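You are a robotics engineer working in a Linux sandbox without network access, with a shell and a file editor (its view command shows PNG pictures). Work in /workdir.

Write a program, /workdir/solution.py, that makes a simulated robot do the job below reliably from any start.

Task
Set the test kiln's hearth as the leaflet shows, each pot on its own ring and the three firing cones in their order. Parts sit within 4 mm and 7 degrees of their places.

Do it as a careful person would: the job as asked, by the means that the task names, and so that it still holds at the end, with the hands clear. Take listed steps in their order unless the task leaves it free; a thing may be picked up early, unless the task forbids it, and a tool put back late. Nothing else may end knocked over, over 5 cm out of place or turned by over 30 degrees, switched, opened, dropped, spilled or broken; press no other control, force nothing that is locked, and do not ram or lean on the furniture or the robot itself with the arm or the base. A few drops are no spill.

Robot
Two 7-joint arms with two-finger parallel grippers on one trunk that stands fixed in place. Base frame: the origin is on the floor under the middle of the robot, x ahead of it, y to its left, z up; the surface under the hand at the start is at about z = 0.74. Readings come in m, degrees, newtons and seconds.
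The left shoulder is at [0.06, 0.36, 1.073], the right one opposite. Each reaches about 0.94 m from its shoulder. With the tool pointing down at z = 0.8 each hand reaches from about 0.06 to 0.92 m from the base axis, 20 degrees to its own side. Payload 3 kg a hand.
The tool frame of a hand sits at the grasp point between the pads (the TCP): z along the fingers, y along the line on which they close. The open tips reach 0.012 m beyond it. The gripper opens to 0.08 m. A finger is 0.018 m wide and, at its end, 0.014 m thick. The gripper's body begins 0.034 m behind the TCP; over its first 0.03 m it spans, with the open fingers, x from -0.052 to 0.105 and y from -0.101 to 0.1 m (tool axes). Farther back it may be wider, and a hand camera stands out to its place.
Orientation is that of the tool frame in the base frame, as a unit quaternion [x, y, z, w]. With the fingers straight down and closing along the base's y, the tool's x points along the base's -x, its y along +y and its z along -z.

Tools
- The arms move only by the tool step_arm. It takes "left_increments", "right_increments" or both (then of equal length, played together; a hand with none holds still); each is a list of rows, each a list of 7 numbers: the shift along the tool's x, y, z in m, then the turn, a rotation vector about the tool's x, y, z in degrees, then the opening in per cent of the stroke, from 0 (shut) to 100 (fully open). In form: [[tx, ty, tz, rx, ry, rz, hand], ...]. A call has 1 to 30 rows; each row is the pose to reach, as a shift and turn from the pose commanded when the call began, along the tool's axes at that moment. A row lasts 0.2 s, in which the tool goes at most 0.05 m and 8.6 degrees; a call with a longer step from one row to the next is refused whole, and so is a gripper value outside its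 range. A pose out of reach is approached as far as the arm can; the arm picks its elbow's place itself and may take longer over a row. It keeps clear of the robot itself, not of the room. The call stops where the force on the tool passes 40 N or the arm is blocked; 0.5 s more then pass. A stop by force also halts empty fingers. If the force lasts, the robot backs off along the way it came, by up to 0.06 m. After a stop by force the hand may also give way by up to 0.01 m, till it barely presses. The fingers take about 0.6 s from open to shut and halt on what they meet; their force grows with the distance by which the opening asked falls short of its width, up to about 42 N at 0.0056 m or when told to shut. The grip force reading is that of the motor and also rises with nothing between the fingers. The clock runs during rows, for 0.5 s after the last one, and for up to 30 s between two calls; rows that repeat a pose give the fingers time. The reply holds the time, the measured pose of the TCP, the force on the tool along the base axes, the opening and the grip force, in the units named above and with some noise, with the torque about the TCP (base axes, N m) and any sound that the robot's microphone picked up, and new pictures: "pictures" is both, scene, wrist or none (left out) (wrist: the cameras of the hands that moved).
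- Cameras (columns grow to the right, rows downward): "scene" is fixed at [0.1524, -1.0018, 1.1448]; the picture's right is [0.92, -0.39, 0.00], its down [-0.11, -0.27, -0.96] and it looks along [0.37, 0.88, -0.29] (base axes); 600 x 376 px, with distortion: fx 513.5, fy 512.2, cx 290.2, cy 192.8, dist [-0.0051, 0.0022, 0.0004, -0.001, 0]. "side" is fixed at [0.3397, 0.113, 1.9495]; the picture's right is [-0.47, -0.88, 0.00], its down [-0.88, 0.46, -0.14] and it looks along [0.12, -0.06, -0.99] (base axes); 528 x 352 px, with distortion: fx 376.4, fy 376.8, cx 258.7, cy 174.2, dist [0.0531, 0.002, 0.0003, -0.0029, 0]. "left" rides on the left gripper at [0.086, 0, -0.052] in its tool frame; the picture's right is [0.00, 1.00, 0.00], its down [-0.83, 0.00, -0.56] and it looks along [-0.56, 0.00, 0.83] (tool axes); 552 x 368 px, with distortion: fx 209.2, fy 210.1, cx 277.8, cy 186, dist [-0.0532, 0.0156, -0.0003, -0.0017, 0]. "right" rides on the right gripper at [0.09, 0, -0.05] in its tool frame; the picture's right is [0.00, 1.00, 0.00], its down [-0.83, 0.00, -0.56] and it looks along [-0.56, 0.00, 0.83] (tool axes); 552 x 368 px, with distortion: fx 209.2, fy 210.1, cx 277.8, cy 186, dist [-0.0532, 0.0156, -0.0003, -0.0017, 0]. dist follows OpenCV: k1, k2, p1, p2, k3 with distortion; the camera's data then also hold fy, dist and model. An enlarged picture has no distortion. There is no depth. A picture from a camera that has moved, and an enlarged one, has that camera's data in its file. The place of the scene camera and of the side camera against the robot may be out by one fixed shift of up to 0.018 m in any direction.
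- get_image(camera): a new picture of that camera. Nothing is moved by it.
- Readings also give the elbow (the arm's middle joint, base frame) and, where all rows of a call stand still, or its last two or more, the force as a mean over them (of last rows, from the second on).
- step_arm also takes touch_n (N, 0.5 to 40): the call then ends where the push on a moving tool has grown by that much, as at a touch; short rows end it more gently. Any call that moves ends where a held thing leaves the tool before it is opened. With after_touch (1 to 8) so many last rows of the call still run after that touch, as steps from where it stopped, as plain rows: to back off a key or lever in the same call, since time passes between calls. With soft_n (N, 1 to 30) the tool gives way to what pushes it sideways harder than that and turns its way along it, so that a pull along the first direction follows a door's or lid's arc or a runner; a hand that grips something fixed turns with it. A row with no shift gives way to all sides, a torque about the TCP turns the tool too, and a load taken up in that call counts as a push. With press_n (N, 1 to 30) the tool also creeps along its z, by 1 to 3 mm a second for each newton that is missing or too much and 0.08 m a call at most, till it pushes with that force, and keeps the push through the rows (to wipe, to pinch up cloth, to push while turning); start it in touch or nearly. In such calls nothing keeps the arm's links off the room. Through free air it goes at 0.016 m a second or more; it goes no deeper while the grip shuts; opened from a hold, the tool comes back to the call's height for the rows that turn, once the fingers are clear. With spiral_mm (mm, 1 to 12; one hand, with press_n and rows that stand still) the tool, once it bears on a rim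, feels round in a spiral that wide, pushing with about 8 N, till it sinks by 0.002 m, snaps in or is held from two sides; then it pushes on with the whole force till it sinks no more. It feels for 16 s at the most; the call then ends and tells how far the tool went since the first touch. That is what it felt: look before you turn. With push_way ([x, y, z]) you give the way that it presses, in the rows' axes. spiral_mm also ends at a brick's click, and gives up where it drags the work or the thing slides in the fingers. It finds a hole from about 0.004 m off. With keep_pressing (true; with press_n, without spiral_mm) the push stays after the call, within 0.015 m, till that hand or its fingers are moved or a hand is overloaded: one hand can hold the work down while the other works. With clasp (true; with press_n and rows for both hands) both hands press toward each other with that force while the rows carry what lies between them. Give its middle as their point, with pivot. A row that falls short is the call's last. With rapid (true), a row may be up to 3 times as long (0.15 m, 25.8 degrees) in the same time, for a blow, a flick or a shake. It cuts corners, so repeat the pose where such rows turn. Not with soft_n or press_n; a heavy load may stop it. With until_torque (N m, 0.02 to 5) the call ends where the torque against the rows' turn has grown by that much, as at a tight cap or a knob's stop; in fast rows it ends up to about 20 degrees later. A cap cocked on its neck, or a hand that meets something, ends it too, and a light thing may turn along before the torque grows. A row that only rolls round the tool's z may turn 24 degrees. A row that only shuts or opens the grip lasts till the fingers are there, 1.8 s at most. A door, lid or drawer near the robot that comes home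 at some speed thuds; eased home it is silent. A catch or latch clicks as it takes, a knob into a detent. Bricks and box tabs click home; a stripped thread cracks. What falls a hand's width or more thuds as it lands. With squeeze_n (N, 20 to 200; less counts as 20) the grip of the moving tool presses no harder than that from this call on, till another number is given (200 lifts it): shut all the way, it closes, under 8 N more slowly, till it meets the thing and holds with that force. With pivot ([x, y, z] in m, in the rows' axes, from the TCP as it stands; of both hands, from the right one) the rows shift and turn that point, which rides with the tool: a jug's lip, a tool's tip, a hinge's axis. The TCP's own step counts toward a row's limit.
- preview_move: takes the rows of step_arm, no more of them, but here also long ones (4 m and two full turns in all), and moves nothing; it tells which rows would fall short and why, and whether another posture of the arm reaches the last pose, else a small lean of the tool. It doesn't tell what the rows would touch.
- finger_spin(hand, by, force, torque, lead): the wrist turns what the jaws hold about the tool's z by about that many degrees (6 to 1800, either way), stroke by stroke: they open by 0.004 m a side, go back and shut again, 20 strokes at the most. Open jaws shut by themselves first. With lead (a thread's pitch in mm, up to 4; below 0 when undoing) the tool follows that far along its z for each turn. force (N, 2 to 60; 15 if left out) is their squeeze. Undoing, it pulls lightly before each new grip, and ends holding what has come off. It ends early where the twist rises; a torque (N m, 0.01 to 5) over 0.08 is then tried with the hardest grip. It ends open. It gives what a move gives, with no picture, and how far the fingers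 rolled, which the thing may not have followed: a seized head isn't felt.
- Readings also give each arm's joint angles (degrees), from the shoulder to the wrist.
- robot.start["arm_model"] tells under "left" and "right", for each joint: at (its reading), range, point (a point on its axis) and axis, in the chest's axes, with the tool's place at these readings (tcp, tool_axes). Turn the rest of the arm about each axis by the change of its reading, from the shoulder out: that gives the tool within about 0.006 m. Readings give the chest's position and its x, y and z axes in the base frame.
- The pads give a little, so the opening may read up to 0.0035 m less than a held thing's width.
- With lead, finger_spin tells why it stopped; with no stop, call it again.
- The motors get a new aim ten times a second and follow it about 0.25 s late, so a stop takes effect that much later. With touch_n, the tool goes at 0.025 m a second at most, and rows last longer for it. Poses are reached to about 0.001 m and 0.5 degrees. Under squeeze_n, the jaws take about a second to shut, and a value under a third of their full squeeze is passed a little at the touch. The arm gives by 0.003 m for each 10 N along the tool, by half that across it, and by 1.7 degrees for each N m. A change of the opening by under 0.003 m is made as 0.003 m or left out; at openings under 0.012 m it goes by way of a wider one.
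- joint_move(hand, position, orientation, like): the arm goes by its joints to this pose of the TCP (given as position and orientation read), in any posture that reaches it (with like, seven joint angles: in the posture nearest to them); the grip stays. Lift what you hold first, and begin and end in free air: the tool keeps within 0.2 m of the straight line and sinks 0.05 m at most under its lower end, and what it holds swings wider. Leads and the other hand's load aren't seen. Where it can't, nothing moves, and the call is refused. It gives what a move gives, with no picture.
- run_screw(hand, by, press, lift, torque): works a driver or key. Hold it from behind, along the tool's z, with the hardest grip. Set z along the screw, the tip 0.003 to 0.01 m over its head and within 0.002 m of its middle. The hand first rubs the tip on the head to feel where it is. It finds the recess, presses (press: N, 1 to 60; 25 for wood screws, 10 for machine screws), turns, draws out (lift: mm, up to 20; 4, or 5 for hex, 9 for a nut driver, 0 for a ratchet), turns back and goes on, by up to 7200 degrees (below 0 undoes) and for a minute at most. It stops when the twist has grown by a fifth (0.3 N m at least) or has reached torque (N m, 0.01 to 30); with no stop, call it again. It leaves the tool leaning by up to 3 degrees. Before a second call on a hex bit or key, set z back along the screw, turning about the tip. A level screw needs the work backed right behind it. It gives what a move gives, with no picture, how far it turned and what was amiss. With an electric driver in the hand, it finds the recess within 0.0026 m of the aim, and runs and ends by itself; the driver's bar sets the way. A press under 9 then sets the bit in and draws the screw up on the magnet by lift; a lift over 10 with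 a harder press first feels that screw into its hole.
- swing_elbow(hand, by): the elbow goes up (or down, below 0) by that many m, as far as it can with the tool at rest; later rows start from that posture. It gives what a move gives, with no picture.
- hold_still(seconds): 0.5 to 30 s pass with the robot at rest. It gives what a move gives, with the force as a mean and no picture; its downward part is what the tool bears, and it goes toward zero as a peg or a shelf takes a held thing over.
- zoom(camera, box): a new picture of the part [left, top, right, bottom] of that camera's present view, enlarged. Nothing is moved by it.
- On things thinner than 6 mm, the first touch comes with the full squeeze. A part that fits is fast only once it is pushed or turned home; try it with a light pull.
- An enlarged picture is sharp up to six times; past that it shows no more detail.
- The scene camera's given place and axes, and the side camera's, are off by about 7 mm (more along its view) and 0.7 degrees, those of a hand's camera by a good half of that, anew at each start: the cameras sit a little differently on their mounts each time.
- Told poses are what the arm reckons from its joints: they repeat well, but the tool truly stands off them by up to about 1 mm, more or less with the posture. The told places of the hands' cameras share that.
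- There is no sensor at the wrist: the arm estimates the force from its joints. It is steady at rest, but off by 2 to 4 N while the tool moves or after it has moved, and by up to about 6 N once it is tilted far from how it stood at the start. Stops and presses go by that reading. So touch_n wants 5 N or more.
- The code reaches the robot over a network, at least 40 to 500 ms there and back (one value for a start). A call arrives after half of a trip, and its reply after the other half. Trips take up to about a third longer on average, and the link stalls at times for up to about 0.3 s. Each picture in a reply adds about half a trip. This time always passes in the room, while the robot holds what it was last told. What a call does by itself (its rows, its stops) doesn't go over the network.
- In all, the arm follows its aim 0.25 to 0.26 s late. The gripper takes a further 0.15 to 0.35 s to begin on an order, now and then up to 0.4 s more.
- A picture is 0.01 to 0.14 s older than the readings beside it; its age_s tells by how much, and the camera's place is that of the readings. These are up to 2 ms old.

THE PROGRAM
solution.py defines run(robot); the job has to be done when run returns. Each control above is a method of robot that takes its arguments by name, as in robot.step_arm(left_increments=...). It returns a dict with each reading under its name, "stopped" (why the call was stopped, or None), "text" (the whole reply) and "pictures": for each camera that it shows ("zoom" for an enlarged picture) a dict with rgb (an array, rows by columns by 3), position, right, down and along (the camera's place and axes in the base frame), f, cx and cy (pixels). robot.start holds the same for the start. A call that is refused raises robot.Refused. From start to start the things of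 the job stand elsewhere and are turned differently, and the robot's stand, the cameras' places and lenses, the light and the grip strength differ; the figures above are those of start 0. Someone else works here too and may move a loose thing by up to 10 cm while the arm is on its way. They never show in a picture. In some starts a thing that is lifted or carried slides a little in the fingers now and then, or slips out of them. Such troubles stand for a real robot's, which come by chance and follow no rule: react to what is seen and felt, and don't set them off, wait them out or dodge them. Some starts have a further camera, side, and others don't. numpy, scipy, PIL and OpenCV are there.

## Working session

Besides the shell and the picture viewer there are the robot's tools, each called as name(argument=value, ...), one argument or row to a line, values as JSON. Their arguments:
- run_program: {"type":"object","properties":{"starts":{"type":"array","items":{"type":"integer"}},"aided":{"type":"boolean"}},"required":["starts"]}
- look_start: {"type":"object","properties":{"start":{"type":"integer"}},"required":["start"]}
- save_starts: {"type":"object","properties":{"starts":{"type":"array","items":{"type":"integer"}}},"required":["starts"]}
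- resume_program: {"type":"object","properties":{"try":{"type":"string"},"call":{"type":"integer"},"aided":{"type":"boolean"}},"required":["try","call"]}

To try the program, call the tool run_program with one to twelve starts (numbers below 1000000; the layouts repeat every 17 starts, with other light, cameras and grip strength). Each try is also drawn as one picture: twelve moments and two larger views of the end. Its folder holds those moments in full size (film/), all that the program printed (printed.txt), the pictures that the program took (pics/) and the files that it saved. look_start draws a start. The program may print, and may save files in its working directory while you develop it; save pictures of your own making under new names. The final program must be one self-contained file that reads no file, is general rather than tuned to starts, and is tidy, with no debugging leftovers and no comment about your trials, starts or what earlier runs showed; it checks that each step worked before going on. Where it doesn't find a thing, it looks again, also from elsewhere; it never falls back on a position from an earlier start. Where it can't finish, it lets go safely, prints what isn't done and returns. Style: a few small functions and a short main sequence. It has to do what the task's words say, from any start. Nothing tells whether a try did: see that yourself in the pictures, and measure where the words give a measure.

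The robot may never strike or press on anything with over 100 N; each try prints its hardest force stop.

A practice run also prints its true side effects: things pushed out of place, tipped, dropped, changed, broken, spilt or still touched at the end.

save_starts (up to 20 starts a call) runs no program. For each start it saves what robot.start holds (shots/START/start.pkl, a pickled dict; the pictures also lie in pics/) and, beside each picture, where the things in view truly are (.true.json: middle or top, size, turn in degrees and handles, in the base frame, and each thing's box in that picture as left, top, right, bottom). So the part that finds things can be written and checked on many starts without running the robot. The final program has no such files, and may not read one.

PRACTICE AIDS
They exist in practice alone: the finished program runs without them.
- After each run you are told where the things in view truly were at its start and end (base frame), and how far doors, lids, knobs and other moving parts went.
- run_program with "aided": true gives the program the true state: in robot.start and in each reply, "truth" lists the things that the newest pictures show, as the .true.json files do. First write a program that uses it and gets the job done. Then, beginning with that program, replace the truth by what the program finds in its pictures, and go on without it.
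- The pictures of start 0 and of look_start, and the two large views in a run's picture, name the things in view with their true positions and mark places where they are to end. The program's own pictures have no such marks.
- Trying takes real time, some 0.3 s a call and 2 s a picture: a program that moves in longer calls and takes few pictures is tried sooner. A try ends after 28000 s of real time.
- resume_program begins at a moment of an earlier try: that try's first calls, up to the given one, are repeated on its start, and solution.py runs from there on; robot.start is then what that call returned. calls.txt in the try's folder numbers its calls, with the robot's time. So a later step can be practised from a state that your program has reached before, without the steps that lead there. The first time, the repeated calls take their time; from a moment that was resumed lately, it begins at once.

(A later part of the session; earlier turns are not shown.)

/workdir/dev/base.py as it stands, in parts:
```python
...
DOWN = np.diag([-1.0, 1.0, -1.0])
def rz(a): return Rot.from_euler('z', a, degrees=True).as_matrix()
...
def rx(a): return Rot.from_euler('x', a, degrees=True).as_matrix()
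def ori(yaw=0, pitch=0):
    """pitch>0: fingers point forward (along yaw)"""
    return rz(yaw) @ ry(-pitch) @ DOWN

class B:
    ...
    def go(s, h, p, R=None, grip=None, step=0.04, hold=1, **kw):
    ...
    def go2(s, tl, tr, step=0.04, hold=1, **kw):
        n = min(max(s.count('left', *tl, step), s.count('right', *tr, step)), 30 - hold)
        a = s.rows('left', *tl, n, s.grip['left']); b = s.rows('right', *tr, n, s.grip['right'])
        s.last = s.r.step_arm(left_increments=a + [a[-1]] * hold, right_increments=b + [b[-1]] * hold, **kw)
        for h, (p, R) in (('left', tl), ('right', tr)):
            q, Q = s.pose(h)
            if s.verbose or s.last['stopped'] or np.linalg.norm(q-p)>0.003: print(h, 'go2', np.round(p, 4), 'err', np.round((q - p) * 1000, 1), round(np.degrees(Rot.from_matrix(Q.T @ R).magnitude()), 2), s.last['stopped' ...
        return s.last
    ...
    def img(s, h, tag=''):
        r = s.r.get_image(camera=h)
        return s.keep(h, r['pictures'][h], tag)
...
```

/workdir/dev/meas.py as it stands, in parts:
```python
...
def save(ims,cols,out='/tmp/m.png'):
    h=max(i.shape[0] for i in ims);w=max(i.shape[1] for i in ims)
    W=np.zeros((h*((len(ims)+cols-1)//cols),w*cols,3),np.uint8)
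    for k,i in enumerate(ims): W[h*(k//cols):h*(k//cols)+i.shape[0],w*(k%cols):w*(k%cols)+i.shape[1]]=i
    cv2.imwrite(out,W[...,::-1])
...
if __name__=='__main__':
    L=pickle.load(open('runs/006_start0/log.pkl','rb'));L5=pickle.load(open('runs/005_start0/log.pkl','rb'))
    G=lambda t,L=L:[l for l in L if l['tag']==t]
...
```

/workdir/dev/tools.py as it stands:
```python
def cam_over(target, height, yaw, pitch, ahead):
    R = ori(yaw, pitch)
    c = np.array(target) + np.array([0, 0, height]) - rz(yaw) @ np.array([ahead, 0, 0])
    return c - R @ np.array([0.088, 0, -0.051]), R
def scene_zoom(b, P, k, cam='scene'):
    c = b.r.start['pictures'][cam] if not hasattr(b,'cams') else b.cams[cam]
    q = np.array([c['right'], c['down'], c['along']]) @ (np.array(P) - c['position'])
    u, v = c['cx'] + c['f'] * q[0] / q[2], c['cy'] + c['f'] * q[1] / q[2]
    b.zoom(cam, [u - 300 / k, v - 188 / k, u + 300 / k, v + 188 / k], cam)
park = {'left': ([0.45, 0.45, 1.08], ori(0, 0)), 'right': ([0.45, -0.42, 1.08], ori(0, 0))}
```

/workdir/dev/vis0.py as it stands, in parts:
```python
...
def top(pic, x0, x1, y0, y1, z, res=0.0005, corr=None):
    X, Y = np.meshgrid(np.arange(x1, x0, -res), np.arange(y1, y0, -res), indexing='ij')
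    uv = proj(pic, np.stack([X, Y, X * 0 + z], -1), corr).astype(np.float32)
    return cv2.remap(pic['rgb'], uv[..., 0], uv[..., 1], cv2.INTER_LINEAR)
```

run_program(
  starts=[9,10,11,12,13,14,15,16],
  aided=true,
)

```text
start 9: the program ran to its end; ended at 9 s after 5 calls; force stops 0; side effects: none; picture: runs/008_start9/film.png
truly, at the start (base frame, m): tall kiln prop middle [0.762, 0.086, 0.793], turned -127.0 degrees; tall kiln prop middle [0.497, 0.144, 0.793], turned -128.0 degrees; tall kiln prop middle [0.468, 0.215, 0.793], turned 175.0 degrees; green bud bottle middle [0.668, -0.428, 0.778], turned -104.0 degrees; black bud bottle middle [0.526, -0.41, 0.778], turned -116.0 degrees; blue bud bottle middle [0.432, -0.389, 0.778], turned 40.0 degrees; three-ring kiln shelf middle [0.712, 0.27, 0.779], turned -72.0 degrees; short kiln prop middle [0.511, 0.304, 0.779], turned 169.0 degrees; short kiln prop middle [0.516, 0.032, 0.779], turned 7.0 degrees; short kiln prop middle [0.421, 0.347, 0.779], turned -51.0 degrees; white sake cup middle [0.507, -0.531, 0.763], turned 167.0 degrees; red sake cup middle [0.516, -0.186, 0.763], turned 24.0 degrees; yellow sake cup middle [0.512, -0.3, 0.763], turned 30.0 degrees; top kiln shelf middle [0.673, -0.258, 0.779], turned -93.0 degrees; brown salt jar middle [0.762, -0.454, 0.759], turned -71.0 degrees; salt jar lid middle [0.839, -0.097, 0.753], turned 116.0 degrees
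truly, at the end (base frame, m): tall kiln prop middle [0.762, 0.086, 0.793], turned -127.0 degrees; tall kiln prop middle [0.497, 0.144, 0.793], turned -128.0 degrees; tall kiln prop middle [0.468, 0.215, 0.793], turned 175.0 degrees; green bud bottle middle [0.668, -0.428, 0.778], turned -104.0 degrees; black bud bottle middle [0.526, -0.41, 0.778], turned -116.0 degrees; blue bud bottle middle [0.432, -0.389, 0.778], turned 40.0 degrees; three-ring kiln shelf middle [0.712, 0.27, 0.779], turned -72.0 degrees; short kiln prop middle [0.511, 0.304, 0.779], turned 169.0 degrees; short kiln prop middle [0.516, 0.032, 0.779], turned 7.0 degrees; short kiln prop middle [0.421, 0.347, 0.779], turned -51.0 degrees; white sake cup middle [0.507, -0.531, 0.763], turned 167.0 degrees; red sake cup middle [0.516, -0.186, 0.763], turned 24.0 degrees; yellow sake cup middle [0.512, -0.3, 0.763], turned 30.0 degrees; top kiln shelf middle [0.673, -0.258, 0.779], turned -93.0 degrees; brown salt jar middle [0.762, -0.454, 0.759], turned -71.0 degrees; salt jar lid middle [0.839, -0.097, 0.753], turned 116.0 degrees

start 10: the program ran to its end; ended at 11 s after 5 calls; force stops 0; side effects: none; picture: runs/008_start10/film.png
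truly, at the start (base frame, m): tall kiln prop middle [0.458, -0.003, 0.793], turned -165.0 degrees; tall kiln prop middle [0.426, 0.344, 0.793], turned 141.0 degrees; tall kiln prop middle [0.518, 0.379, 0.793], turned 79.0 degrees; green bud bottle middle [0.487, -0.244, 0.778], turned -109.0 degrees; black bud bottle middle [0.407, -0.309, 0.778], turned -172.0 degrees; blue bud bottle middle [0.499, -0.178, 0.778], turned -3.0 degrees; three-ring kiln shelf middle [0.664, 0.278, 0.779], turned -100.0 degrees; short kiln prop middle [0.402, 0.169, 0.779], turned -56.0 degrees; short kiln prop middle [0.392, 0.44, 0.779], turned -13.0 degrees; short kiln prop middle [0.603, 0.445, 0.779], turned 98.0 degrees; white sake cup middle [0.456, -0.371, 0.763], turned 176.0 degrees; red sake cup middle [0.403, -0.132, 0.763], turned -79.0 degrees; yellow sake cup middle [0.46, -0.471, 0.763], turned -147.0 degrees; top kiln shelf middle [0.629, -0.17, 0.779], turned -87.0 degrees; brown salt jar middle [0.534, -0.336, 0.759], turned -173.0 degrees; salt jar lid middle [0.635, -0.435, 0.753], turned 80.0 degrees
truly, at the end (base frame, m): tall kiln prop middle [0.458, -0.003, 0.793], turned -165.0 degrees; tall kiln prop middle [0.426, 0.344, 0.793], turned 141.0 degrees; tall kiln prop middle [0.518, 0.379, 0.793], turned 79.0 degrees; green bud bottle middle [0.487, -0.244, 0.778], turned -109.0 degrees; black bud bottle middle [0.407, -0.309, 0.778], turned -172.0 degrees; blue bud bottle middle [0.499, -0.178, 0.778], turned -3.0 degrees; three-ring kiln shelf middle [0.664, 0.278, 0.779], turned -100.0 degrees; short kiln prop middle [0.402, 0.169, 0.779], turned -56.0 degrees; short kiln prop middle [0.392, 0.44, 0.779], turned -13.0 degrees; short kiln prop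 middle [0.603, 0.445, 0.779], turned 98.0 degrees; white sake cup middle [0.456, -0.371, 0.763], turned 176.0 degrees; red sake cup middle [0.403, -0.132, 0.763], turned -79.0 degrees; yellow sake cup middle [0.46, -0.471, 0.763], turned -147.0 degrees; top kiln shelf middle [0.629, -0.17, 0.779], turned -87.0 degrees; brown salt jar middle [0.534, -0.336, 0.759], turned -173.0 degrees; salt jar lid middle [0.635, -0.435, 0.753], turned 80.0 degrees

start 11: the program ran to its end; ended at 10 s after 5 calls; force stops 0; side effects: none; picture: runs/008_start11/film.png
truly, at the start (base frame, m): tall kiln prop middle [0.601, 0.0, 0.793], turned -125.0 degrees; tall kiln prop middle [0.531, 0.046, 0.793], turned 16.0 degrees; tall kiln prop middle [0.62, 0.4, 0.793], turned 70.0 degrees; green bud bottle middle [0.882, -0.464, 0.778], turned -96.0 degrees; black bud bottle middle [0.791, -0.544, 0.778], turned 25.0 degrees; blue bud bottle middle [0.89, -0.154, 0.778], turned 71.0 degrees; three-ring kiln shelf middle [0.781, 0.242, 0.779], turned -82.0 degrees; short kiln prop middle [0.578, 0.215, 0.779], turned -76.0 degrees; short kiln prop middle [0.538, 0.137, 0.779], turned -159.0 degrees; short kiln prop middle [0.569, 0.266, 0.779], turned 95.0 degrees; white sake cup middle [0.694, -0.601, 0.763], turned -13.0 degrees; red sake cup middle [0.558, -0.252, 0.763], turned 20.0 degrees; yellow sake cup middle [0.556, -0.355, 0.763], turned -123.0 degrees; top kiln shelf middle [0.704, -0.287, 0.779], turned -99.0 degrees; brown salt jar middle [0.857, -0.324, 0.759], turned 55.0 degrees; salt jar lid middle [0.64, -0.458, 0.753], turned 173.0 degrees
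truly, at the end (base frame, m): tall kiln prop middle [0.601, 0.0, 0.793], turned -125.0 degrees; tall kiln prop middle [0.531, 0.046, 0.793], turned 16.0 degrees; tall kiln prop middle [0.62, 0.4, 0.793], turned 70.0 degrees; green bud bottle middle [0.882, -0.464, 0.778], turned -96.0 degrees; black bud bottle middle [0.791, -0.544, 0.778], turned 25.0 degrees; blue bud bottle middle [0.89, -0.154, 0.778], turned 71.0 degrees; three-ring kiln shelf middle [0.781, 0.242, 0.779], turned -82.0 degrees; short kiln prop middle [0.578, 0.215, 0.779], turned -76.0 degrees; short kiln prop middle [0.538, 0.137, 0.779], turned -159.0 degrees; short kiln prop middle [0.569, 0.266, 0.779], turned 95.0 degrees; white sake cup middle [0.694, -0.601, 0.763], turned -13.0 degrees; red sake cup middle [0.558, -0.252, 0.763], turned 20.0 degrees; yellow sake cup middle [0.556, -0.355, 0.763], turned -123.0 degrees; top kiln shelf middle [0.704, -0.287, 0.779], turned -99.0 degrees; brown salt jar middle [0.857, -0.324, 0.759], turned 55.0 degrees; salt jar lid middle [0.64, -0.458, 0.753], turned 173.0 degrees

start 12: the program ran to its end; ended at 11 s after 5 calls; force stops 0; side effects: none; picture: runs/008_start12/film.png
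truly, at the start (base frame, m): tall kiln prop middle [0.461, 0.078, 0.793], turned -109.0 degrees; tall kiln prop middle [0.563, 0.213, 0.793], turned 91.0 degrees; tall kiln prop middle [0.57, 0.316, 0.793], turned 74.0 degrees; green bud bottle middle [0.871, -0.068, 0.778], turned -101.0 degrees; black bud bottle middle [0.796, -0.441, 0.778], turned -118.0 degrees; blue bud bottle middle [0.577, -0.186, 0.778], turned -74.0 degrees; three-ring kiln shelf middle [0.795, 0.221, 0.779], turned -90.0 degrees; short kiln prop middle [0.55, 0.428, 0.779], turned 180.0 degrees; short kiln prop middle [0.504, 0.333, 0.779], turned 70.0 degrees; short kiln prop middle [0.491, 0.273, 0.779], turned 20.0 degrees; white sake cup middle [0.584, -0.376, 0.763], turned 88.0 degrees; red sake cup middle [0.499, -0.234, 0.763], turned 72.0 degrees; yellow sake cup middle [0.578, -0.265, 0.763], turned -90.0 degrees; top kiln shelf middle [0.709, -0.253, 0.779], turned -89.0 degrees; brown salt jar middle [0.683, -0.472, 0.759], turned 7.0 degrees; salt jar lid middle [0.505, -0.365, 0.753], turned 152.0 degrees
truly, at the end (base frame, m): tall kiln prop middle [0.461, 0.078, 0.793], turned -109.0 degrees; tall kiln prop middle [0.563, 0.213, 0.793], turned 91.0 degrees; tall kiln prop middle [0.57, 0.316, 0.793], turned 74.0 degrees; green bud bottle middle [0.871, -0.068, 0.778], turned -101.0 degrees; black bud bottle middle [0.796, -0.441, 0.778], turned -118.0 degrees; blue bud bottle middle [0.577, -0.186, 0.778], turned -74.0 degrees; three-ring kiln shelf middle [0.795, 0.221, 0.779], turned -90.0 degrees; short kiln prop middle [0.55, 0.428, 0.779], turned 180.0 degrees; short kiln prop middle [0.504, 0.333, 0.779], turned 70.0 degrees; short kiln prop middle [0.491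, 0.273, 0.779], turned 20.0 degrees; white sake cup middle [0.584, -0.376, 0.763], turned 88.0 degrees; red sake cup middle [0.499, -0.234, 0.763], turned 72.0 degrees; yellow sake cup middle [0.578, -0.265, 0.763], turned -90.0 degrees; top kiln shelf middle [0.709, -0.253, 0.779], turned -89.0 degrees; brown salt jar middle [0.683, -0.472, 0.759], turned 7.0 degrees; salt jar lid middle [0.505, -0.365, 0.753], turned 152.0 degrees

start 13: the program ran to its end; ended at 12 s after 5 calls; force stops 0; side effects: none; picture: runs/008_start13/film.png
truly, at the start (base frame, m): tall kiln prop middle [0.559, 0.064, 0.793], turned 30.0 degrees; tall kiln prop middle [0.478, 0.357, 0.793], turned 124.0 degrees; tall kiln prop middle [0.635, 0.177, 0.793], turned -89.0 degrees; green bud bottle middle [0.548, -0.403, 0.778], turned -41.0 degrees; black bud bottle middle [0.49, -0.278, 0.778], turned -115.0 degrees; blue bud bottle middle [0.868, -0.279, 0.778], turned -86.0 degrees; three-ring kiln shelf middle [0.776, 0.143, 0.779], turned -81.0 degrees; short kiln prop middle [0.499, 0.255, 0.779], turned -39.0 degrees; short kiln prop middle [0.64, 0.277, 0.779], turned -89.0 degrees; short kiln prop middle [0.518, 0.19, 0.779], turned -42.0 degrees; white sake cup middle [0.573, -0.29, 0.763], turned -166.0 degrees; red sake cup middle [0.473, -0.405, 0.763], turned 70.0 degrees; yellow sake cup middle [0.607, -0.568, 0.763], turned 164.0 degrees; top kiln shelf middle [0.707, -0.364, 0.779], turned -90.0 degrees; brown salt jar middle [0.719, -0.552, 0.759], turned 124.0 degrees; salt jar lid middle [0.497, -0.518, 0.753], turned -93.0 degrees
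truly, at the end (base frame, m): tall kiln prop middle [0.559, 0.064, 0.793], turned 30.0 degrees; tall kiln prop middle [0.478, 0.357, 0.793], turned 124.0 degrees; tall kiln prop middle [0.635, 0.177, 0.793], turned -89.0 degrees; green bud bottle middle [0.548, -0.403, 0.778], turned -41.0 degrees; black bud bottle middle [0.49, -0.278, 0.778], turned -115.0 degrees; blue bud bottle middle [0.868, -0.279, 0.778], turned -86.0 degrees; three-ring kiln shelf middle [0.776, 0.143, 0.779], turned -81.0 degrees; short kiln prop middle [0.499, 0.255, 0.779], turned -39.0 degrees; short kiln prop middle [0.64, 0.277, 0.779], turned -89.0 degrees; short kiln prop middle [0.518, 0.19, 0.779], turned -42.0 degrees; white sake cup middle [0.573, -0.29, 0.763], turned -166.0 degrees; red sake cup middle [0.473, -0.405, 0.763], turned 70.0 degrees; yellow sake cup middle [0.607, -0.568, 0.763], turned 164.0 degrees; top kiln shelf middle [0.707, -0.364, 0.779], turned -90.0 degrees; brown salt jar middle [0.719, -0.552, 0.759], turned 124.0 degrees; salt jar lid middle [0.497, -0.518, 0.753], turned -93.0 degrees

start 14: the program ran to its end; ended at 9 s after 5 calls; force stops 0; side effects: none; picture: runs/008_start14/film.png
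truly, at the start (base frame, m): tall kiln prop middle [0.719, 0.085, 0.793], turned -40.0 degrees; tall kiln prop middle [0.488, 0.393, 0.793], turned -41.0 degrees; tall kiln prop middle [0.6, 0.342, 0.793], turned -19.0 degrees; green bud bottle middle [0.616, -0.397, 0.778], turned 63.0 degrees; black bud bottle middle [0.559, -0.572, 0.778], turned 57.0 degrees; blue bud bottle middle [0.601, -0.259, 0.778], turned 79.0 degrees; three-ring kiln shelf middle [0.735, 0.227, 0.779], turned -83.0 degrees; short kiln prop middle [0.536, 0.298, 0.779], turned 142.0 degrees; short kiln prop middle [0.572, 0.163, 0.779], turned 54.0 degrees; short kiln prop middle [0.483, 0.006, 0.779], turned 21.0 degrees; white sake cup middle [0.667, -0.578, 0.763], turned 77.0 degrees; red sake cup middle [0.5, -0.235, 0.763], turned -168.0 degrees; yellow sake cup middle [0.535, -0.442, 0.763], turned -133.0 degrees; top kiln shelf middle [0.742, -0.323, 0.779], turned -89.0 degrees; brown salt jar middle [0.646, -0.485, 0.759], turned 134.0 degrees; salt jar lid middle [0.796, -0.506, 0.753], turned -157.0 degrees
truly, at the end (base frame, m): tall kiln prop middle [0.719, 0.085, 0.793], turned -40.0 degrees; tall kiln prop middle [0.488, 0.393, 0.793], turned -41.0 degrees; tall kiln prop middle [0.6, 0.342, 0.793], turned -19.0 degrees; green bud bottle middle [0.616, -0.397, 0.778], turned 63.0 degrees; black bud bottle middle [0.559, -0.572, 0.778], turned 57.0 degrees; blue bud bottle middle [0.601, -0.259, 0.778], turned 79.0 degrees; three-ring kiln shelf middle [0.735, 0.227, 0.779], turned -83.0 degrees; short kiln prop middle [0.536, 0.298, 0.779], turned 142.0 degrees; short kiln prop middle [0.572, 0.163, 0.779], turned 54.0 degrees; short kiln prop middle [0.483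, 0.006, 0.779], turned 21.0 degrees; white sake cup middle [0.667, -0.578, 0.763], turned 77.0 degrees; red sake cup middle [0.5, -0.235, 0.763], turned -168.0 degrees; yellow sake cup middle [0.535, -0.442, 0.763], turned -133.0 degrees; top kiln shelf middle [0.742, -0.323, 0.779], turned -89.0 degrees; brown salt jar middle [0.646, -0.485, 0.759], turned 134.0 degrees; salt jar lid middle [0.796, -0.506, 0.753], turned -157.0 degrees

start 15: the program ran to its end; ended at 11 s after 5 calls; force stops 0; side effects: none; picture: runs/008_start15/film.png
truly, at the start (base frame, m): tall kiln prop middle [0.783, 0.11, 0.793], turned -9.0 degrees; tall kiln prop middle [0.804, 0.209, 0.793], turned 130.0 degrees; tall kiln prop middle [0.588, 0.418, 0.793], turned 172.0 degrees; green bud bottle middle [0.434, -0.202, 0.778], turned -164.0 degrees; black bud bottle middle [0.522, -0.414, 0.778], turned -65.0 degrees; blue bud bottle middle [0.521, -0.227, 0.778], turned -109.0 degrees; three-ring kiln shelf middle [0.669, 0.283, 0.779], turned -90.0 degrees; short kiln prop middle [0.498, 0.19, 0.779], turned -1.0 degrees; short kiln prop middle [0.437, 0.203, 0.779], turned 51.0 degrees; short kiln prop middle [0.473, 0.281, 0.779], turned -158.0 degrees; white sake cup middle [0.439, -0.47, 0.763], turned 2.0 degrees; red sake cup middle [0.426, -0.272, 0.763], turned -162.0 degrees; yellow sake cup middle [0.521, -0.157, 0.763], turned -175.0 degrees; top kiln shelf middle [0.712, -0.305, 0.779], turned -91.0 degrees; brown salt jar middle [0.674, -0.543, 0.759], turned 87.0 degrees; salt jar lid middle [0.513, -0.328, 0.753], turned -27.0 degrees
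truly, at the end (base frame, m): tall kiln prop middle [0.783, 0.11, 0.793], turned -9.0 degrees; tall kiln prop middle [0.804, 0.209, 0.793], turned 130.0 degrees; tall kiln prop middle [0.588, 0.418, 0.793], turned 172.0 degrees; green bud bottle middle [0.434, -0.202, 0.778], turned -164.0 degrees; black bud bottle middle [0.522, -0.414, 0.778], turned -65.0 degrees; blue bud bottle middle [0.521, -0.227, 0.778], turned -109.0 degrees; three-ring kiln shelf middle [0.669, 0.283, 0.779], turned -90.0 degrees; short kiln prop middle [0.498, 0.19, 0.779], turned -1.0 degrees; short kiln prop middle [0.437, 0.203, 0.779], turned 51.0 degrees; short kiln prop middle [0.473, 0.281, 0.779], turned -158.0 degrees; white sake cup middle [0.439, -0.47, 0.763], turned 2.0 degrees; red sake cup middle [0.426, -0.272, 0.763], turned -162.0 degrees; yellow sake cup middle [0.521, -0.157, 0.763], turned -175.0 degrees; top kiln shelf middle [0.712, -0.305, 0.779], turned -91.0 degrees; brown salt jar middle [0.674, -0.543, 0.759], turned 87.0 degrees; salt jar lid middle [0.513, -0.328, 0.753], turned -27.0 degrees

start 16: the program ran to its end; ended at 10 s after 5 calls; force stops 0; side effects: none; picture: runs/008_start16/film.png
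truly, at the start (base frame, m): tall kiln prop middle [0.494, 0.154, 0.793], turned 114.0 degrees; tall kiln prop middle [0.446, 0.22, 0.793], turned -104.0 degrees; tall kiln prop middle [0.505, 0.235, 0.793], turned 59.0 degrees; green bud bottle middle [0.561, -0.246, 0.778], turned -100.0 degrees; black bud bottle middle [0.693, -0.481, 0.778], turned 74.0 degrees; blue bud bottle middle [0.797, -0.081, 0.778], turned 143.0 degrees; three-ring kiln shelf middle [0.693, 0.196, 0.779], turned -71.0 degrees; short kiln prop middle [0.511, 0.291, 0.779], turned 151.0 degrees; short kiln prop middle [0.513, 0.096, 0.779], turned 120.0 degrees; short kiln prop middle [0.531, 0.366, 0.779], turned -9.0 degrees; white sake cup middle [0.467, -0.368, 0.763], turned -114.0 degrees; red sake cup middle [0.485, -0.266, 0.763], turned 125.0 degrees; yellow sake cup middle [0.446, -0.458, 0.763], turned 110.0 degrees; top kiln shelf middle [0.693, -0.312, 0.779], turned -92.0 degrees; brown salt jar middle [0.693, -0.598, 0.759], turned 167.0 degrees; salt jar lid middle [0.611, -0.521, 0.753], turned 131.0 degrees
truly, at the end (base frame, m): tall kiln prop middle [0.494, 0.154, 0.793], turned 114.0 degrees; tall kiln prop middle [0.446, 0.22, 0.793], turned -104.0 degrees; tall kiln prop middle [0.505, 0.235, 0.793], turned 59.0 degrees; green bud bottle middle [0.561, -0.246, 0.778], turned -100.0 degrees; black bud bottle middle [0.693, -0.481, 0.778], turned 74.0 degrees; blue bud bottle middle [0.797, -0.081, 0.778], turned 143.0 degrees; three-ring kiln shelf middle [0.693, 0.196, 0.779], turned -71.0 degrees; short kiln prop middle [0.511, 0.291, 0.779], turned 151.0 degrees; short kiln prop middle [0.513, 0.096, 0.779], turned 120.0 degrees; short kiln prop middle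 [0.531, 0.366, 0.779], turned -9.0 degrees; white sake cup middle [0.467, -0.368, 0.763], turned -114.0 degrees; red sake cup middle [0.485, -0.266, 0.763], turned 125.0 degrees; yellow sake cup middle [0.446, -0.458, 0.763], turned 110.0 degrees; top kiln shelf middle [0.693, -0.312, 0.779], turned -92.0 degrees; brown salt jar middle [0.693, -0.598, 0.759], turned 167.0 degrees; salt jar lid middle [0.611, -0.521, 0.753], turned 131.0 degrees
```

```bash
cd /workdir; cat > dev/ov.py <<'E'
import sys,glob; sys.path.insert(0,'dev')
from meas import *
ims=[];lf=[]
for s in range(17):
    d=glob.glob(f'runs/00[78]_start{s}')[0]
    L=pickle.load(open(d+'/log.pkl','rb'))
    S=[l for l in L if l['tag']=='survey']
    a=top(S[2]['pic'],0.3,1.15,-0.7,0.7,0.78,0.003);b=top(S[5]['pic'],0.3,1.15,-0.7,0.7,0.78,0.003);c=top(S[4]['pic'],0.3,1.15,-0.7,0.7,0.78,0.003)
    im=c.copy();im[:,:150]=a[:,:150];im[:,300:]=b[:,300:]
    cv2.putText(im,str(s),(3,20),0,0.7,(255,255,0),2)
    ims.append(im)
    p=[l for l in L if l['tag']=='leaflet'][0]['pic']['rgb'][::-1,::-1]
    lf.append(np.ascontiguousarray(p[40:300,60:500]))
save(ims,4);save(lf,4,'/tmp/m2.png')
E
python3 dev/ov.py
```

```text
(no output)
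```

View /tmp/m.png

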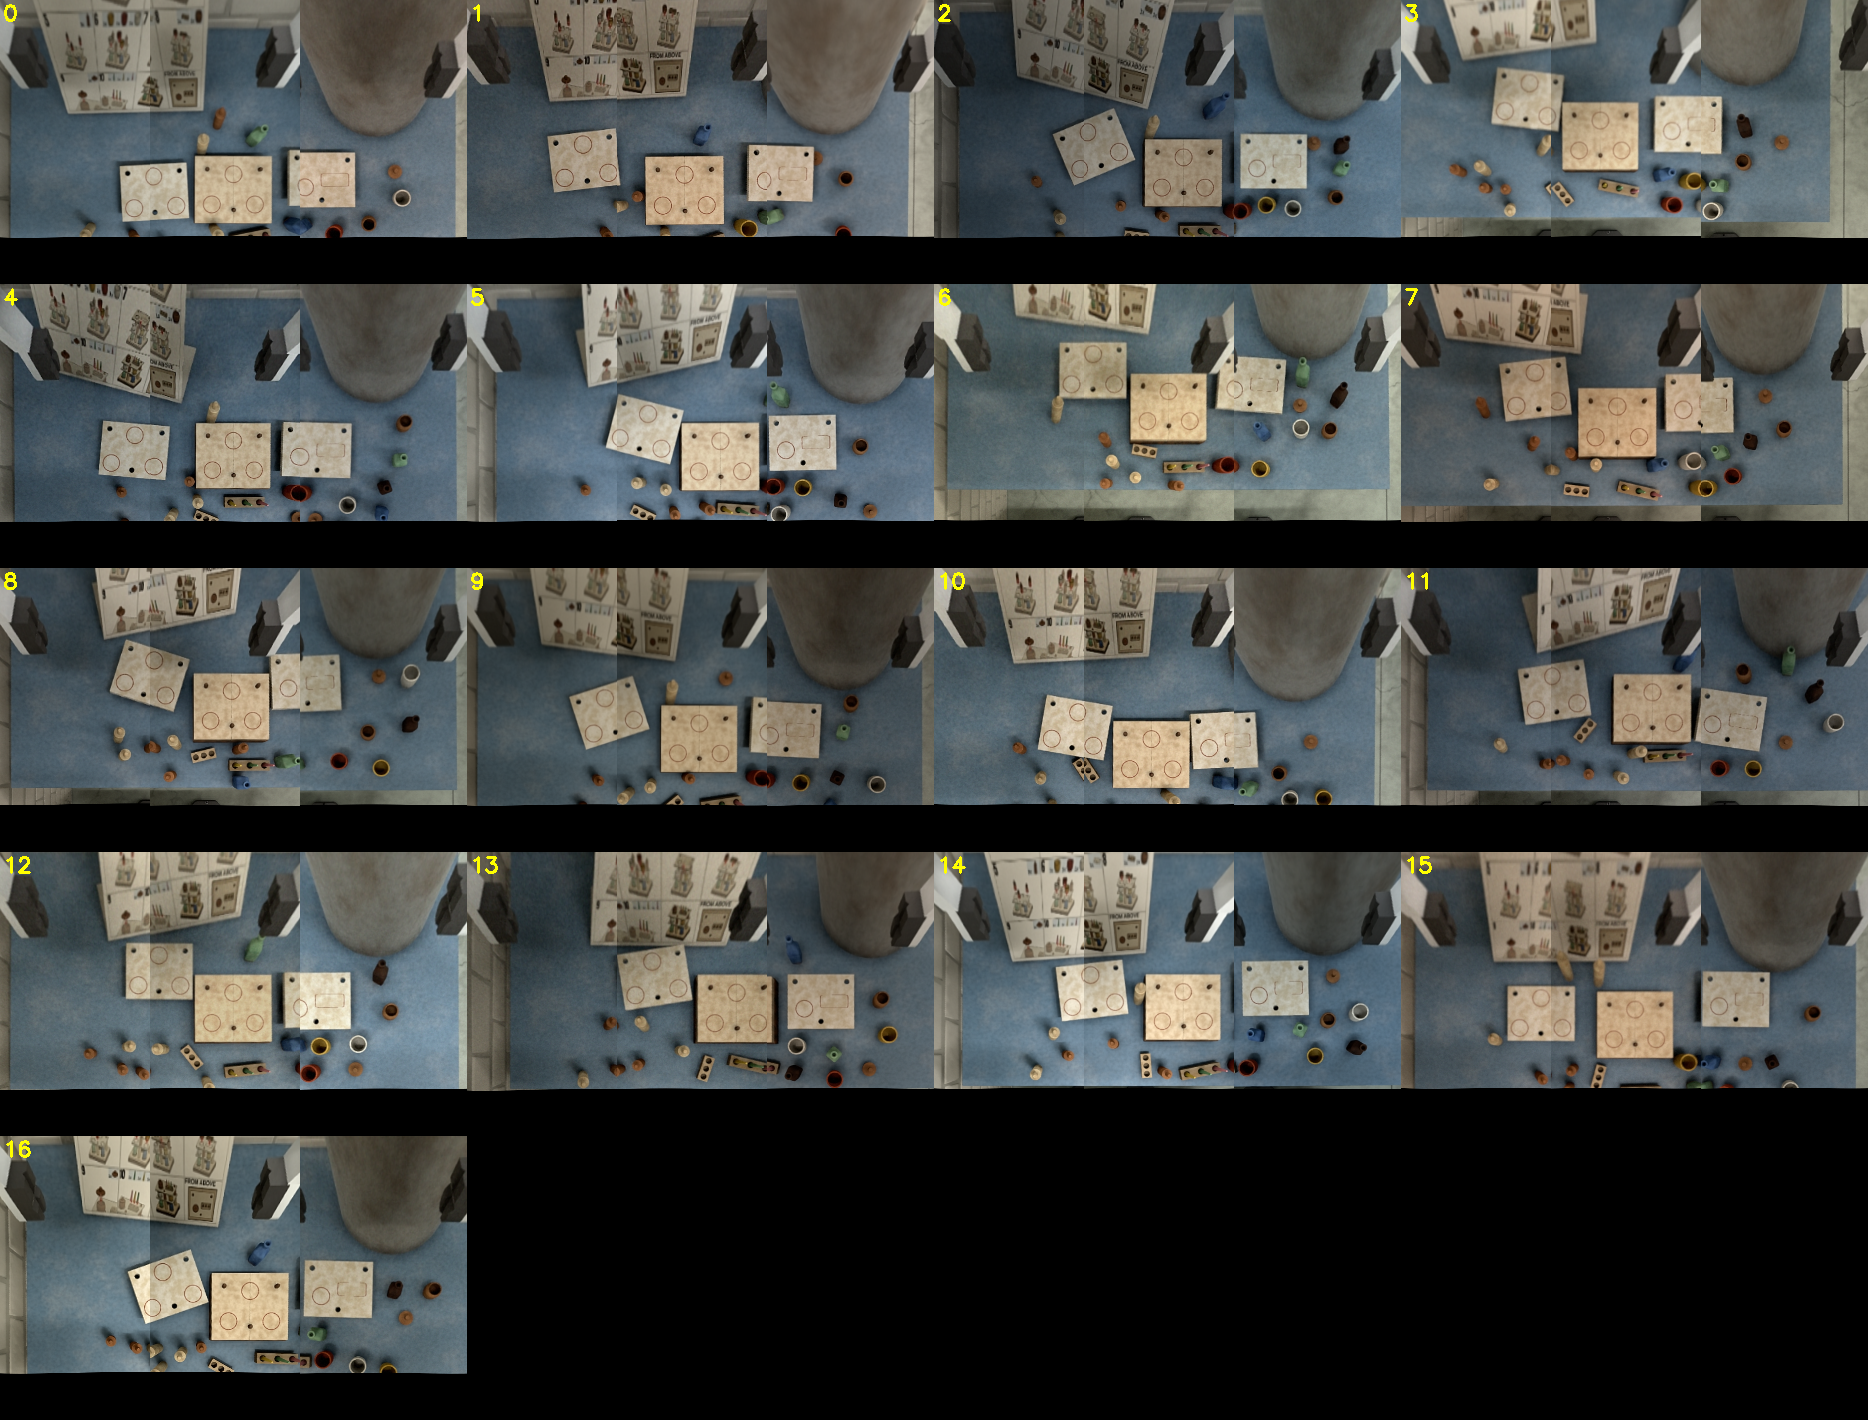

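View /tmp/m2.png

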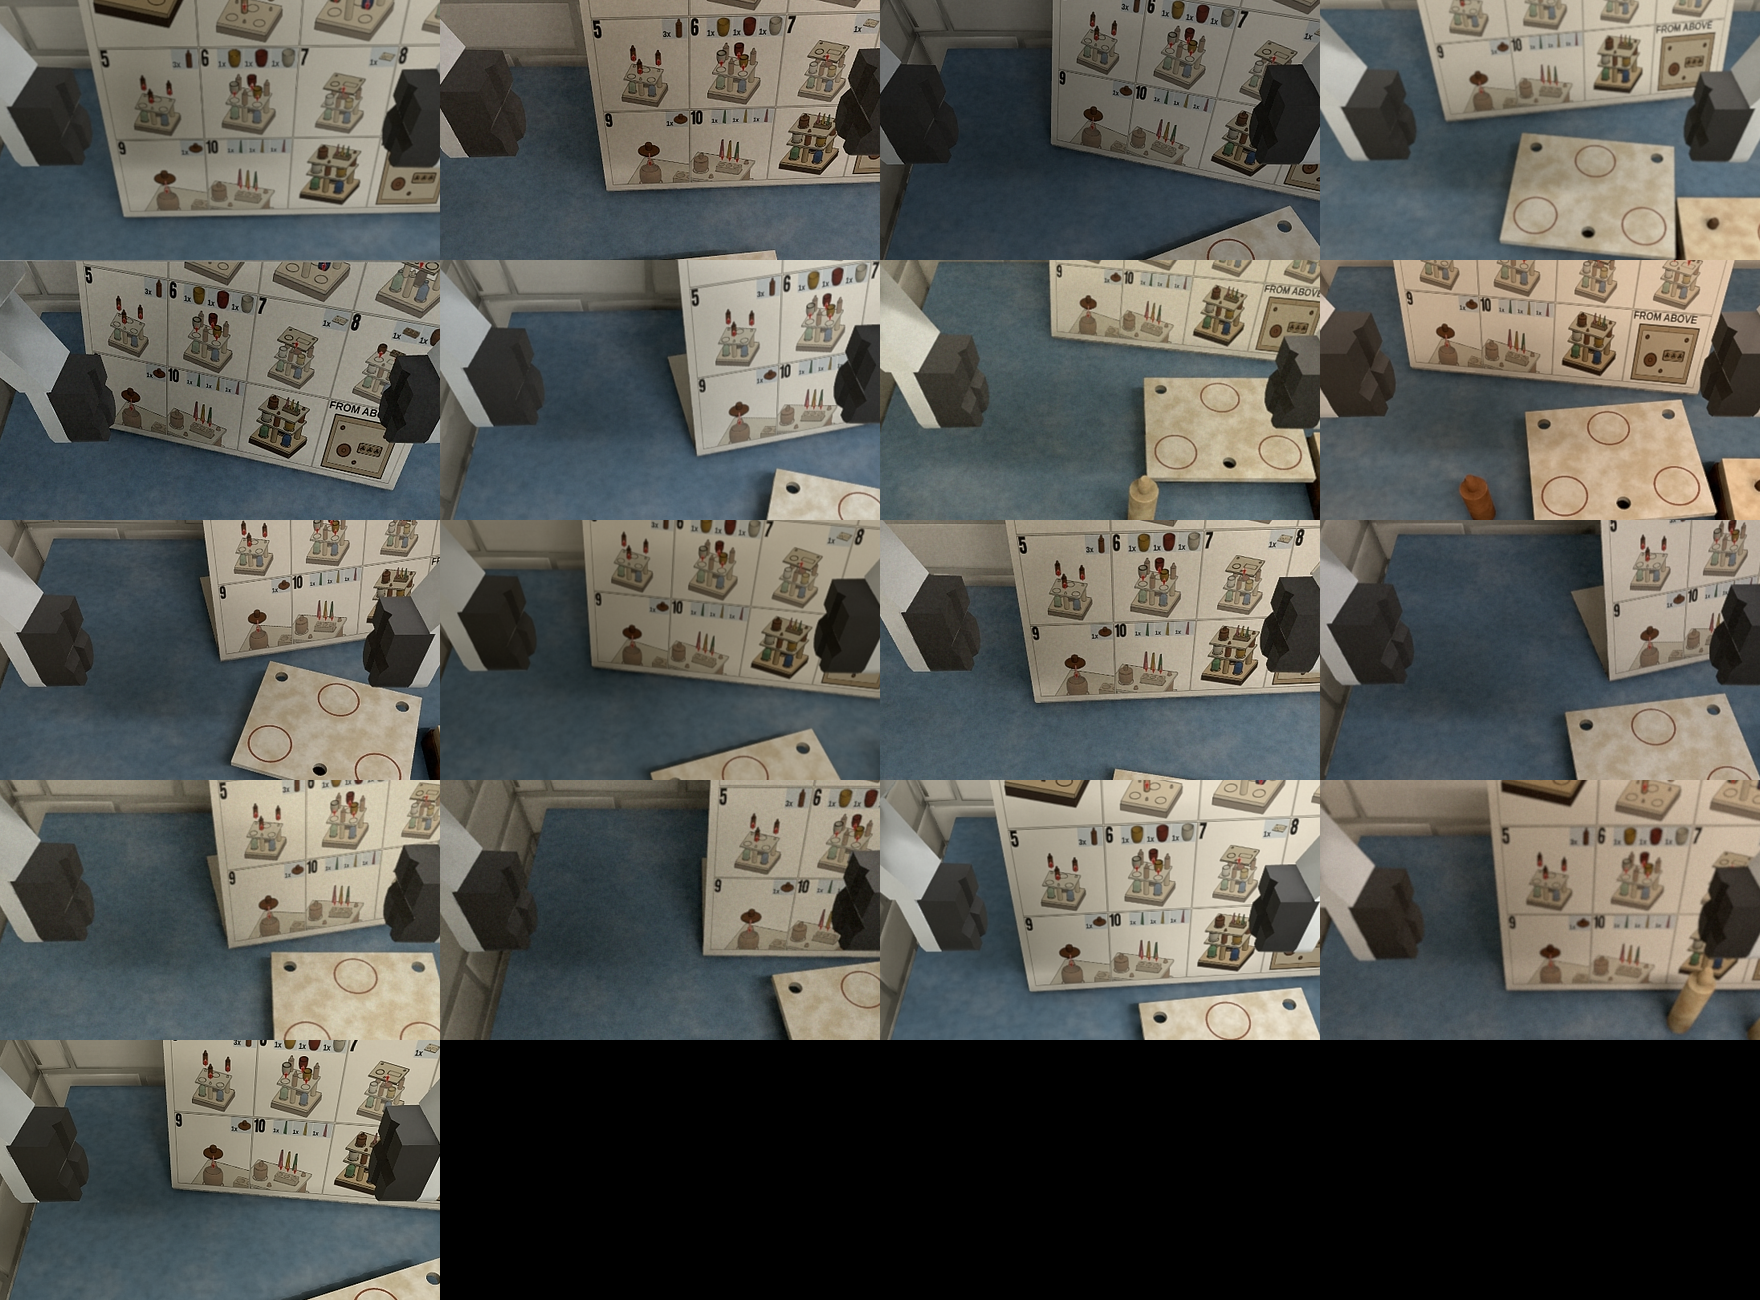

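```bash
cd /workdir; cat > dev/e1.py <<'E'
def run(robot):
    b = B(robot); b.verbose = True
    b.go2(([0.57, 0.40, 1.0], ori(0, 0)), ([0.50, -0.12, 1.02], ori(35, 0)))
    S = rz(3); c = np.array([0.577, 0.236, 0.775]); edge = c + S @ [0, 0.1, 0]
    def pose(th, lift, bite, w, pivot=0.13):
        R = S @ rx(-(90 - th)) @ DOWN
        up = R[:, 1] * np.sign(R[2, 1])
        ph = np.radians(lift)
        e = edge + S @ [0, -pivot * (1 - np.cos(ph)), pivot * np.sin(ph)]
        return e + up * w / 2 + R[:, 2] * (bite - 0.012), R
    p, R = pose(45, 0, 0.02, 0.06)
    print(R.round(2))
    rows = b.rows('left', p + [0, 0.03, 0.05], R, 2, 100)
    r = robot.preview_move(left_increments=rows); print(r)
    rows = b.rows('left', p + [0.5, 0.03, 0.05], R, 3, 100)
    r = robot.preview_move(left_increments=rows); print(r)
    b.go('left', p + [0, 0.03, 0.08], R, grip=75)
    b.go('left', p - 0.04 * R[:, 2] - 0.004 * R[:, 1] * np.sign(R[2, 1]), R, step=0.02)
    b.img('left'); scene_zoom(b, [0.57, 0.33, 0.82], 4)
    b.go('left', p - 0.004 * R[:, 1] * np.sign(R[2, 1]), R, step=0.01, touch_n=8)
    b.img('left'); scene_zoom(b, [0.57, 0.33, 0.82], 4)
    for th, lift in ((38, 8), (31, 16), (25, 25)):
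        b.go('left', *pose(th, lift, 0.02, 0.06), step=0.005)
        b.img('left'); scene_zoom(b, [0.57, 0.3, 0.82], 4)
    b.img('right')
E
cat dev/base.py dev/tools.py dev/e1.py > solution.py
```

```text
(no output)
```

run_program(
  starts=[0],
  aided=true,
)

```text
start 0: the program ran to its end; ended at 14 s after 20 calls; force stops 0; side effects: ks shelf is still touched; picture: runs/009_start0/film.png
truly, at the start (base frame, m): tall kiln prop middle [0.464, 0.43, 0.793], turned 45.0 degrees; tall kiln prop middle [0.464, 0.054, 0.793], turned -160.0 degrees; tall kiln prop middle [0.713, 0.093, 0.793], turned -66.0 degrees; green bud bottle middle [0.749, -0.073, 0.778], turned 137.0 degrees; black bud bottle middle [0.384, -0.342, 0.778], turned 93.0 degrees; blue bud bottle middle [0.475, -0.197, 0.778], turned 37.0 degrees; three-ring kiln shelf middle [0.577, 0.236, 0.779], turned -87.0 degrees; short kiln prop middle [0.799, 0.042, 0.779], turned -106.0 degrees; short kiln prop middle [0.441, 0.294, 0.779], turned 46.0 degrees; short kiln prop middle [0.41, 0.216, 0.779], turned -105.0 degrees; white sake cup middle [0.565, -0.507, 0.763], turned 172.0 degrees; red sake cup middle [0.457, -0.3, 0.763], turned 154.0 degrees; yellow sake cup middle [0.383, -0.22, 0.763], turned 3.0 degrees; top kiln shelf middle [0.62, -0.265, 0.779], turned -90.0 degrees; brown salt jar middle [0.484, -0.407, 0.759], turned 88.0 degrees; salt jar lid middle [0.651, -0.493, 0.753], turned 178.0 degrees
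truly, at the end (base frame, m): tall kiln prop middle [0.464, 0.43, 0.793], turned 45.0 degrees; tall kiln prop middle [0.464, 0.054, 0.793], turned -160.0 degrees; tall kiln prop middle [0.713, 0.093, 0.793], turned -66.0 degrees; green bud bottle middle [0.749, -0.073, 0.778], turned 137.0 degrees; black bud bottle middle [0.384, -0.342, 0.778], turned 93.0 degrees; blue bud bottle middle [0.475, -0.197, 0.778], turned 37.0 degrees; three-ring kiln shelf middle [0.578, 0.223, 0.794], turned -87.0 degrees; short kiln prop middle [0.799, 0.042, 0.779], turned -106.0 degrees; short kiln prop middle [0.441, 0.294, 0.779], turned 46.0 degrees; short kiln prop middle [0.41, 0.216, 0.779], turned -105.0 degrees; white sake cup middle [0.565, -0.507, 0.763], turned 172.0 degrees; red sake cup middle [0.457, -0.3, 0.763], turned 154.0 degrees; yellow sake cup middle [0.383, -0.22, 0.763], turned 3.0 degrees; top kiln shelf middle [0.62, -0.265, 0.779], turned -90.0 degrees; brown salt jar middle [0.484, -0.407, 0.759], turned 88.0 degrees; salt jar lid middle [0.651, -0.493, 0.753], turned 178.0 degrees
4, -0.342, 0.778], 'size': [0.038, 0.038, 0.076], 'yaw': 93.0, 'tilt': 0, 'foot_top_z': [0.74, 0.816]}, {'name': 'blue bud bottle', 'centre': [0.475, -0.197, 0.778], 'size': [0.038, 0.038, 0.076], 'yaw': 37.0, 'tilt': 0, 'foot_top_z': [0.74, 0.816]}, {'name': 'three-ring kiln shelf', 'centre': [0.577, 0.236, 0.779], 'size': [0.2, 0.164, 0.008], 'yaw': -87.0, 'tilt': 0, 'foot_top_z': [0.775, 0.783]}, {'name': 'short kiln prop', 'centre': [0.799, 0.042, 0.779], 'size': [0.03, 0.03, 0.079], 'yaw': -106.0, 'tilt': 0, 'foot_top_z': [0.74, 0.819]}, {'name': 'short kiln prop', 'centre': [0.441, 0.294, 0.779], 'size': [0.03, 0.03, 0.079], 'yaw': 46.0, 'tilt': 0, 'foot_top_z': [0.74,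 0.819]}, {'name': 'short kiln prop', 'centre': [0.41, 0.216, 0.779], 'size': [0.03, 0.03, 0.079], 'yaw': -105.0, 'tilt': 0, 'foot_top_z': [0.74, 0.819]}, {'name': 'white sake cup', 'centre': [0.565, -0.507, 0.763], 'size': [0.05, 0.048, 0.046], 'yaw': 172.0, 'tilt': 0, 'foot_top_z': [0.74, 0.786]}, {'name': 'red sake cup', 'centre': [0.457, -0.3, 0.763], 'size': [0.05, 0.048, 0.046], 'yaw': 154.0, 'tilt': 0, 'foot_top_z': [0.74, 0.786]}, {'name': 'yellow sake cup', 'centre': [0.383, -0.22, 0.763], 'size': [0.05, 0.048, 0.046], 'yaw': 3.0, 'tilt': 0, 'foot_top_z': [0.74, 0.786]}, {'name': 'top kiln shelf', 'centre': [0.62, -0.265, 0.779], 'size': [0.2, 0.164, 0.008], 'yaw': -90.0, 'tilt': 0, 'foot_top_z': [0.775, 0.783]}, {'name': 'brown salt jar', 'centre': [0.484, -0.407, 0.759], 'size': [0.048, 0.046, 0.038], 'yaw': 88.0, 'tilt': 0, 'foot_top_z': [0.74, 0.778]}, {'name': 'salt jar lid', 'centre': [0.651, -0.493, 0.753], 'size': [0.046, 0.046, 0.026], 'yaw': 178.0, 'tilt': 0, 'foot_top_z': [0.74, 0.766]}], 'pictures': {}}
left go [0.5732 0.339  0.8706] err [-0.3 -0.3 -0.3] 0.2 None [0.1, -2.2, 4.5] 0.06 [-8.6, 19.2, -0.7, 128.3, 57.7, 56.4, -50.2]
left go [0.5715 0.3401 0.816 ] err [-0.4  0.1  0.6] 0.2 None [-0.1, -1.8, 3.1] 0.06 [-9.2, 26.4, 0.3, 126.6, 60.9, 53.3, -55.6]
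left go [0.573  0.3119 0.7877] err [ 0.2 -0.1 -0.1] 0.33 None [0.0, -1.5, 3.7] 0.06 [-7.7, 30.4, 2.6, 125.6, 65.0, 49.4, -57.4]
left go [0.5731 0.3099 0.8118] err [-0.   0.4 -0.3] 0.28 None [-0.2, -2.3, 1.5] 0.0602 [-11.2, 29.2, 3.4, 125.3, 66.3, 57.1, -59.4]
left go [0.5732 0.3086 0.8324] err [ 0.3 -0.1  0.1] 0.28 None [-0.3, -2.5, 1.0] 0.0602 [-14.0, 28.6, 4.0, 124.8, 67.4, 64.0, -59.9]
left go [0.5734 0.3038 0.8537] err [ 0.1 -0.3 -0. ] 0.19 None [0.8, -4.0, 1.3] 0.06 [-16.3, 28.2, 4.8, 124.4, 68.9, 70.3, -60.5]
```

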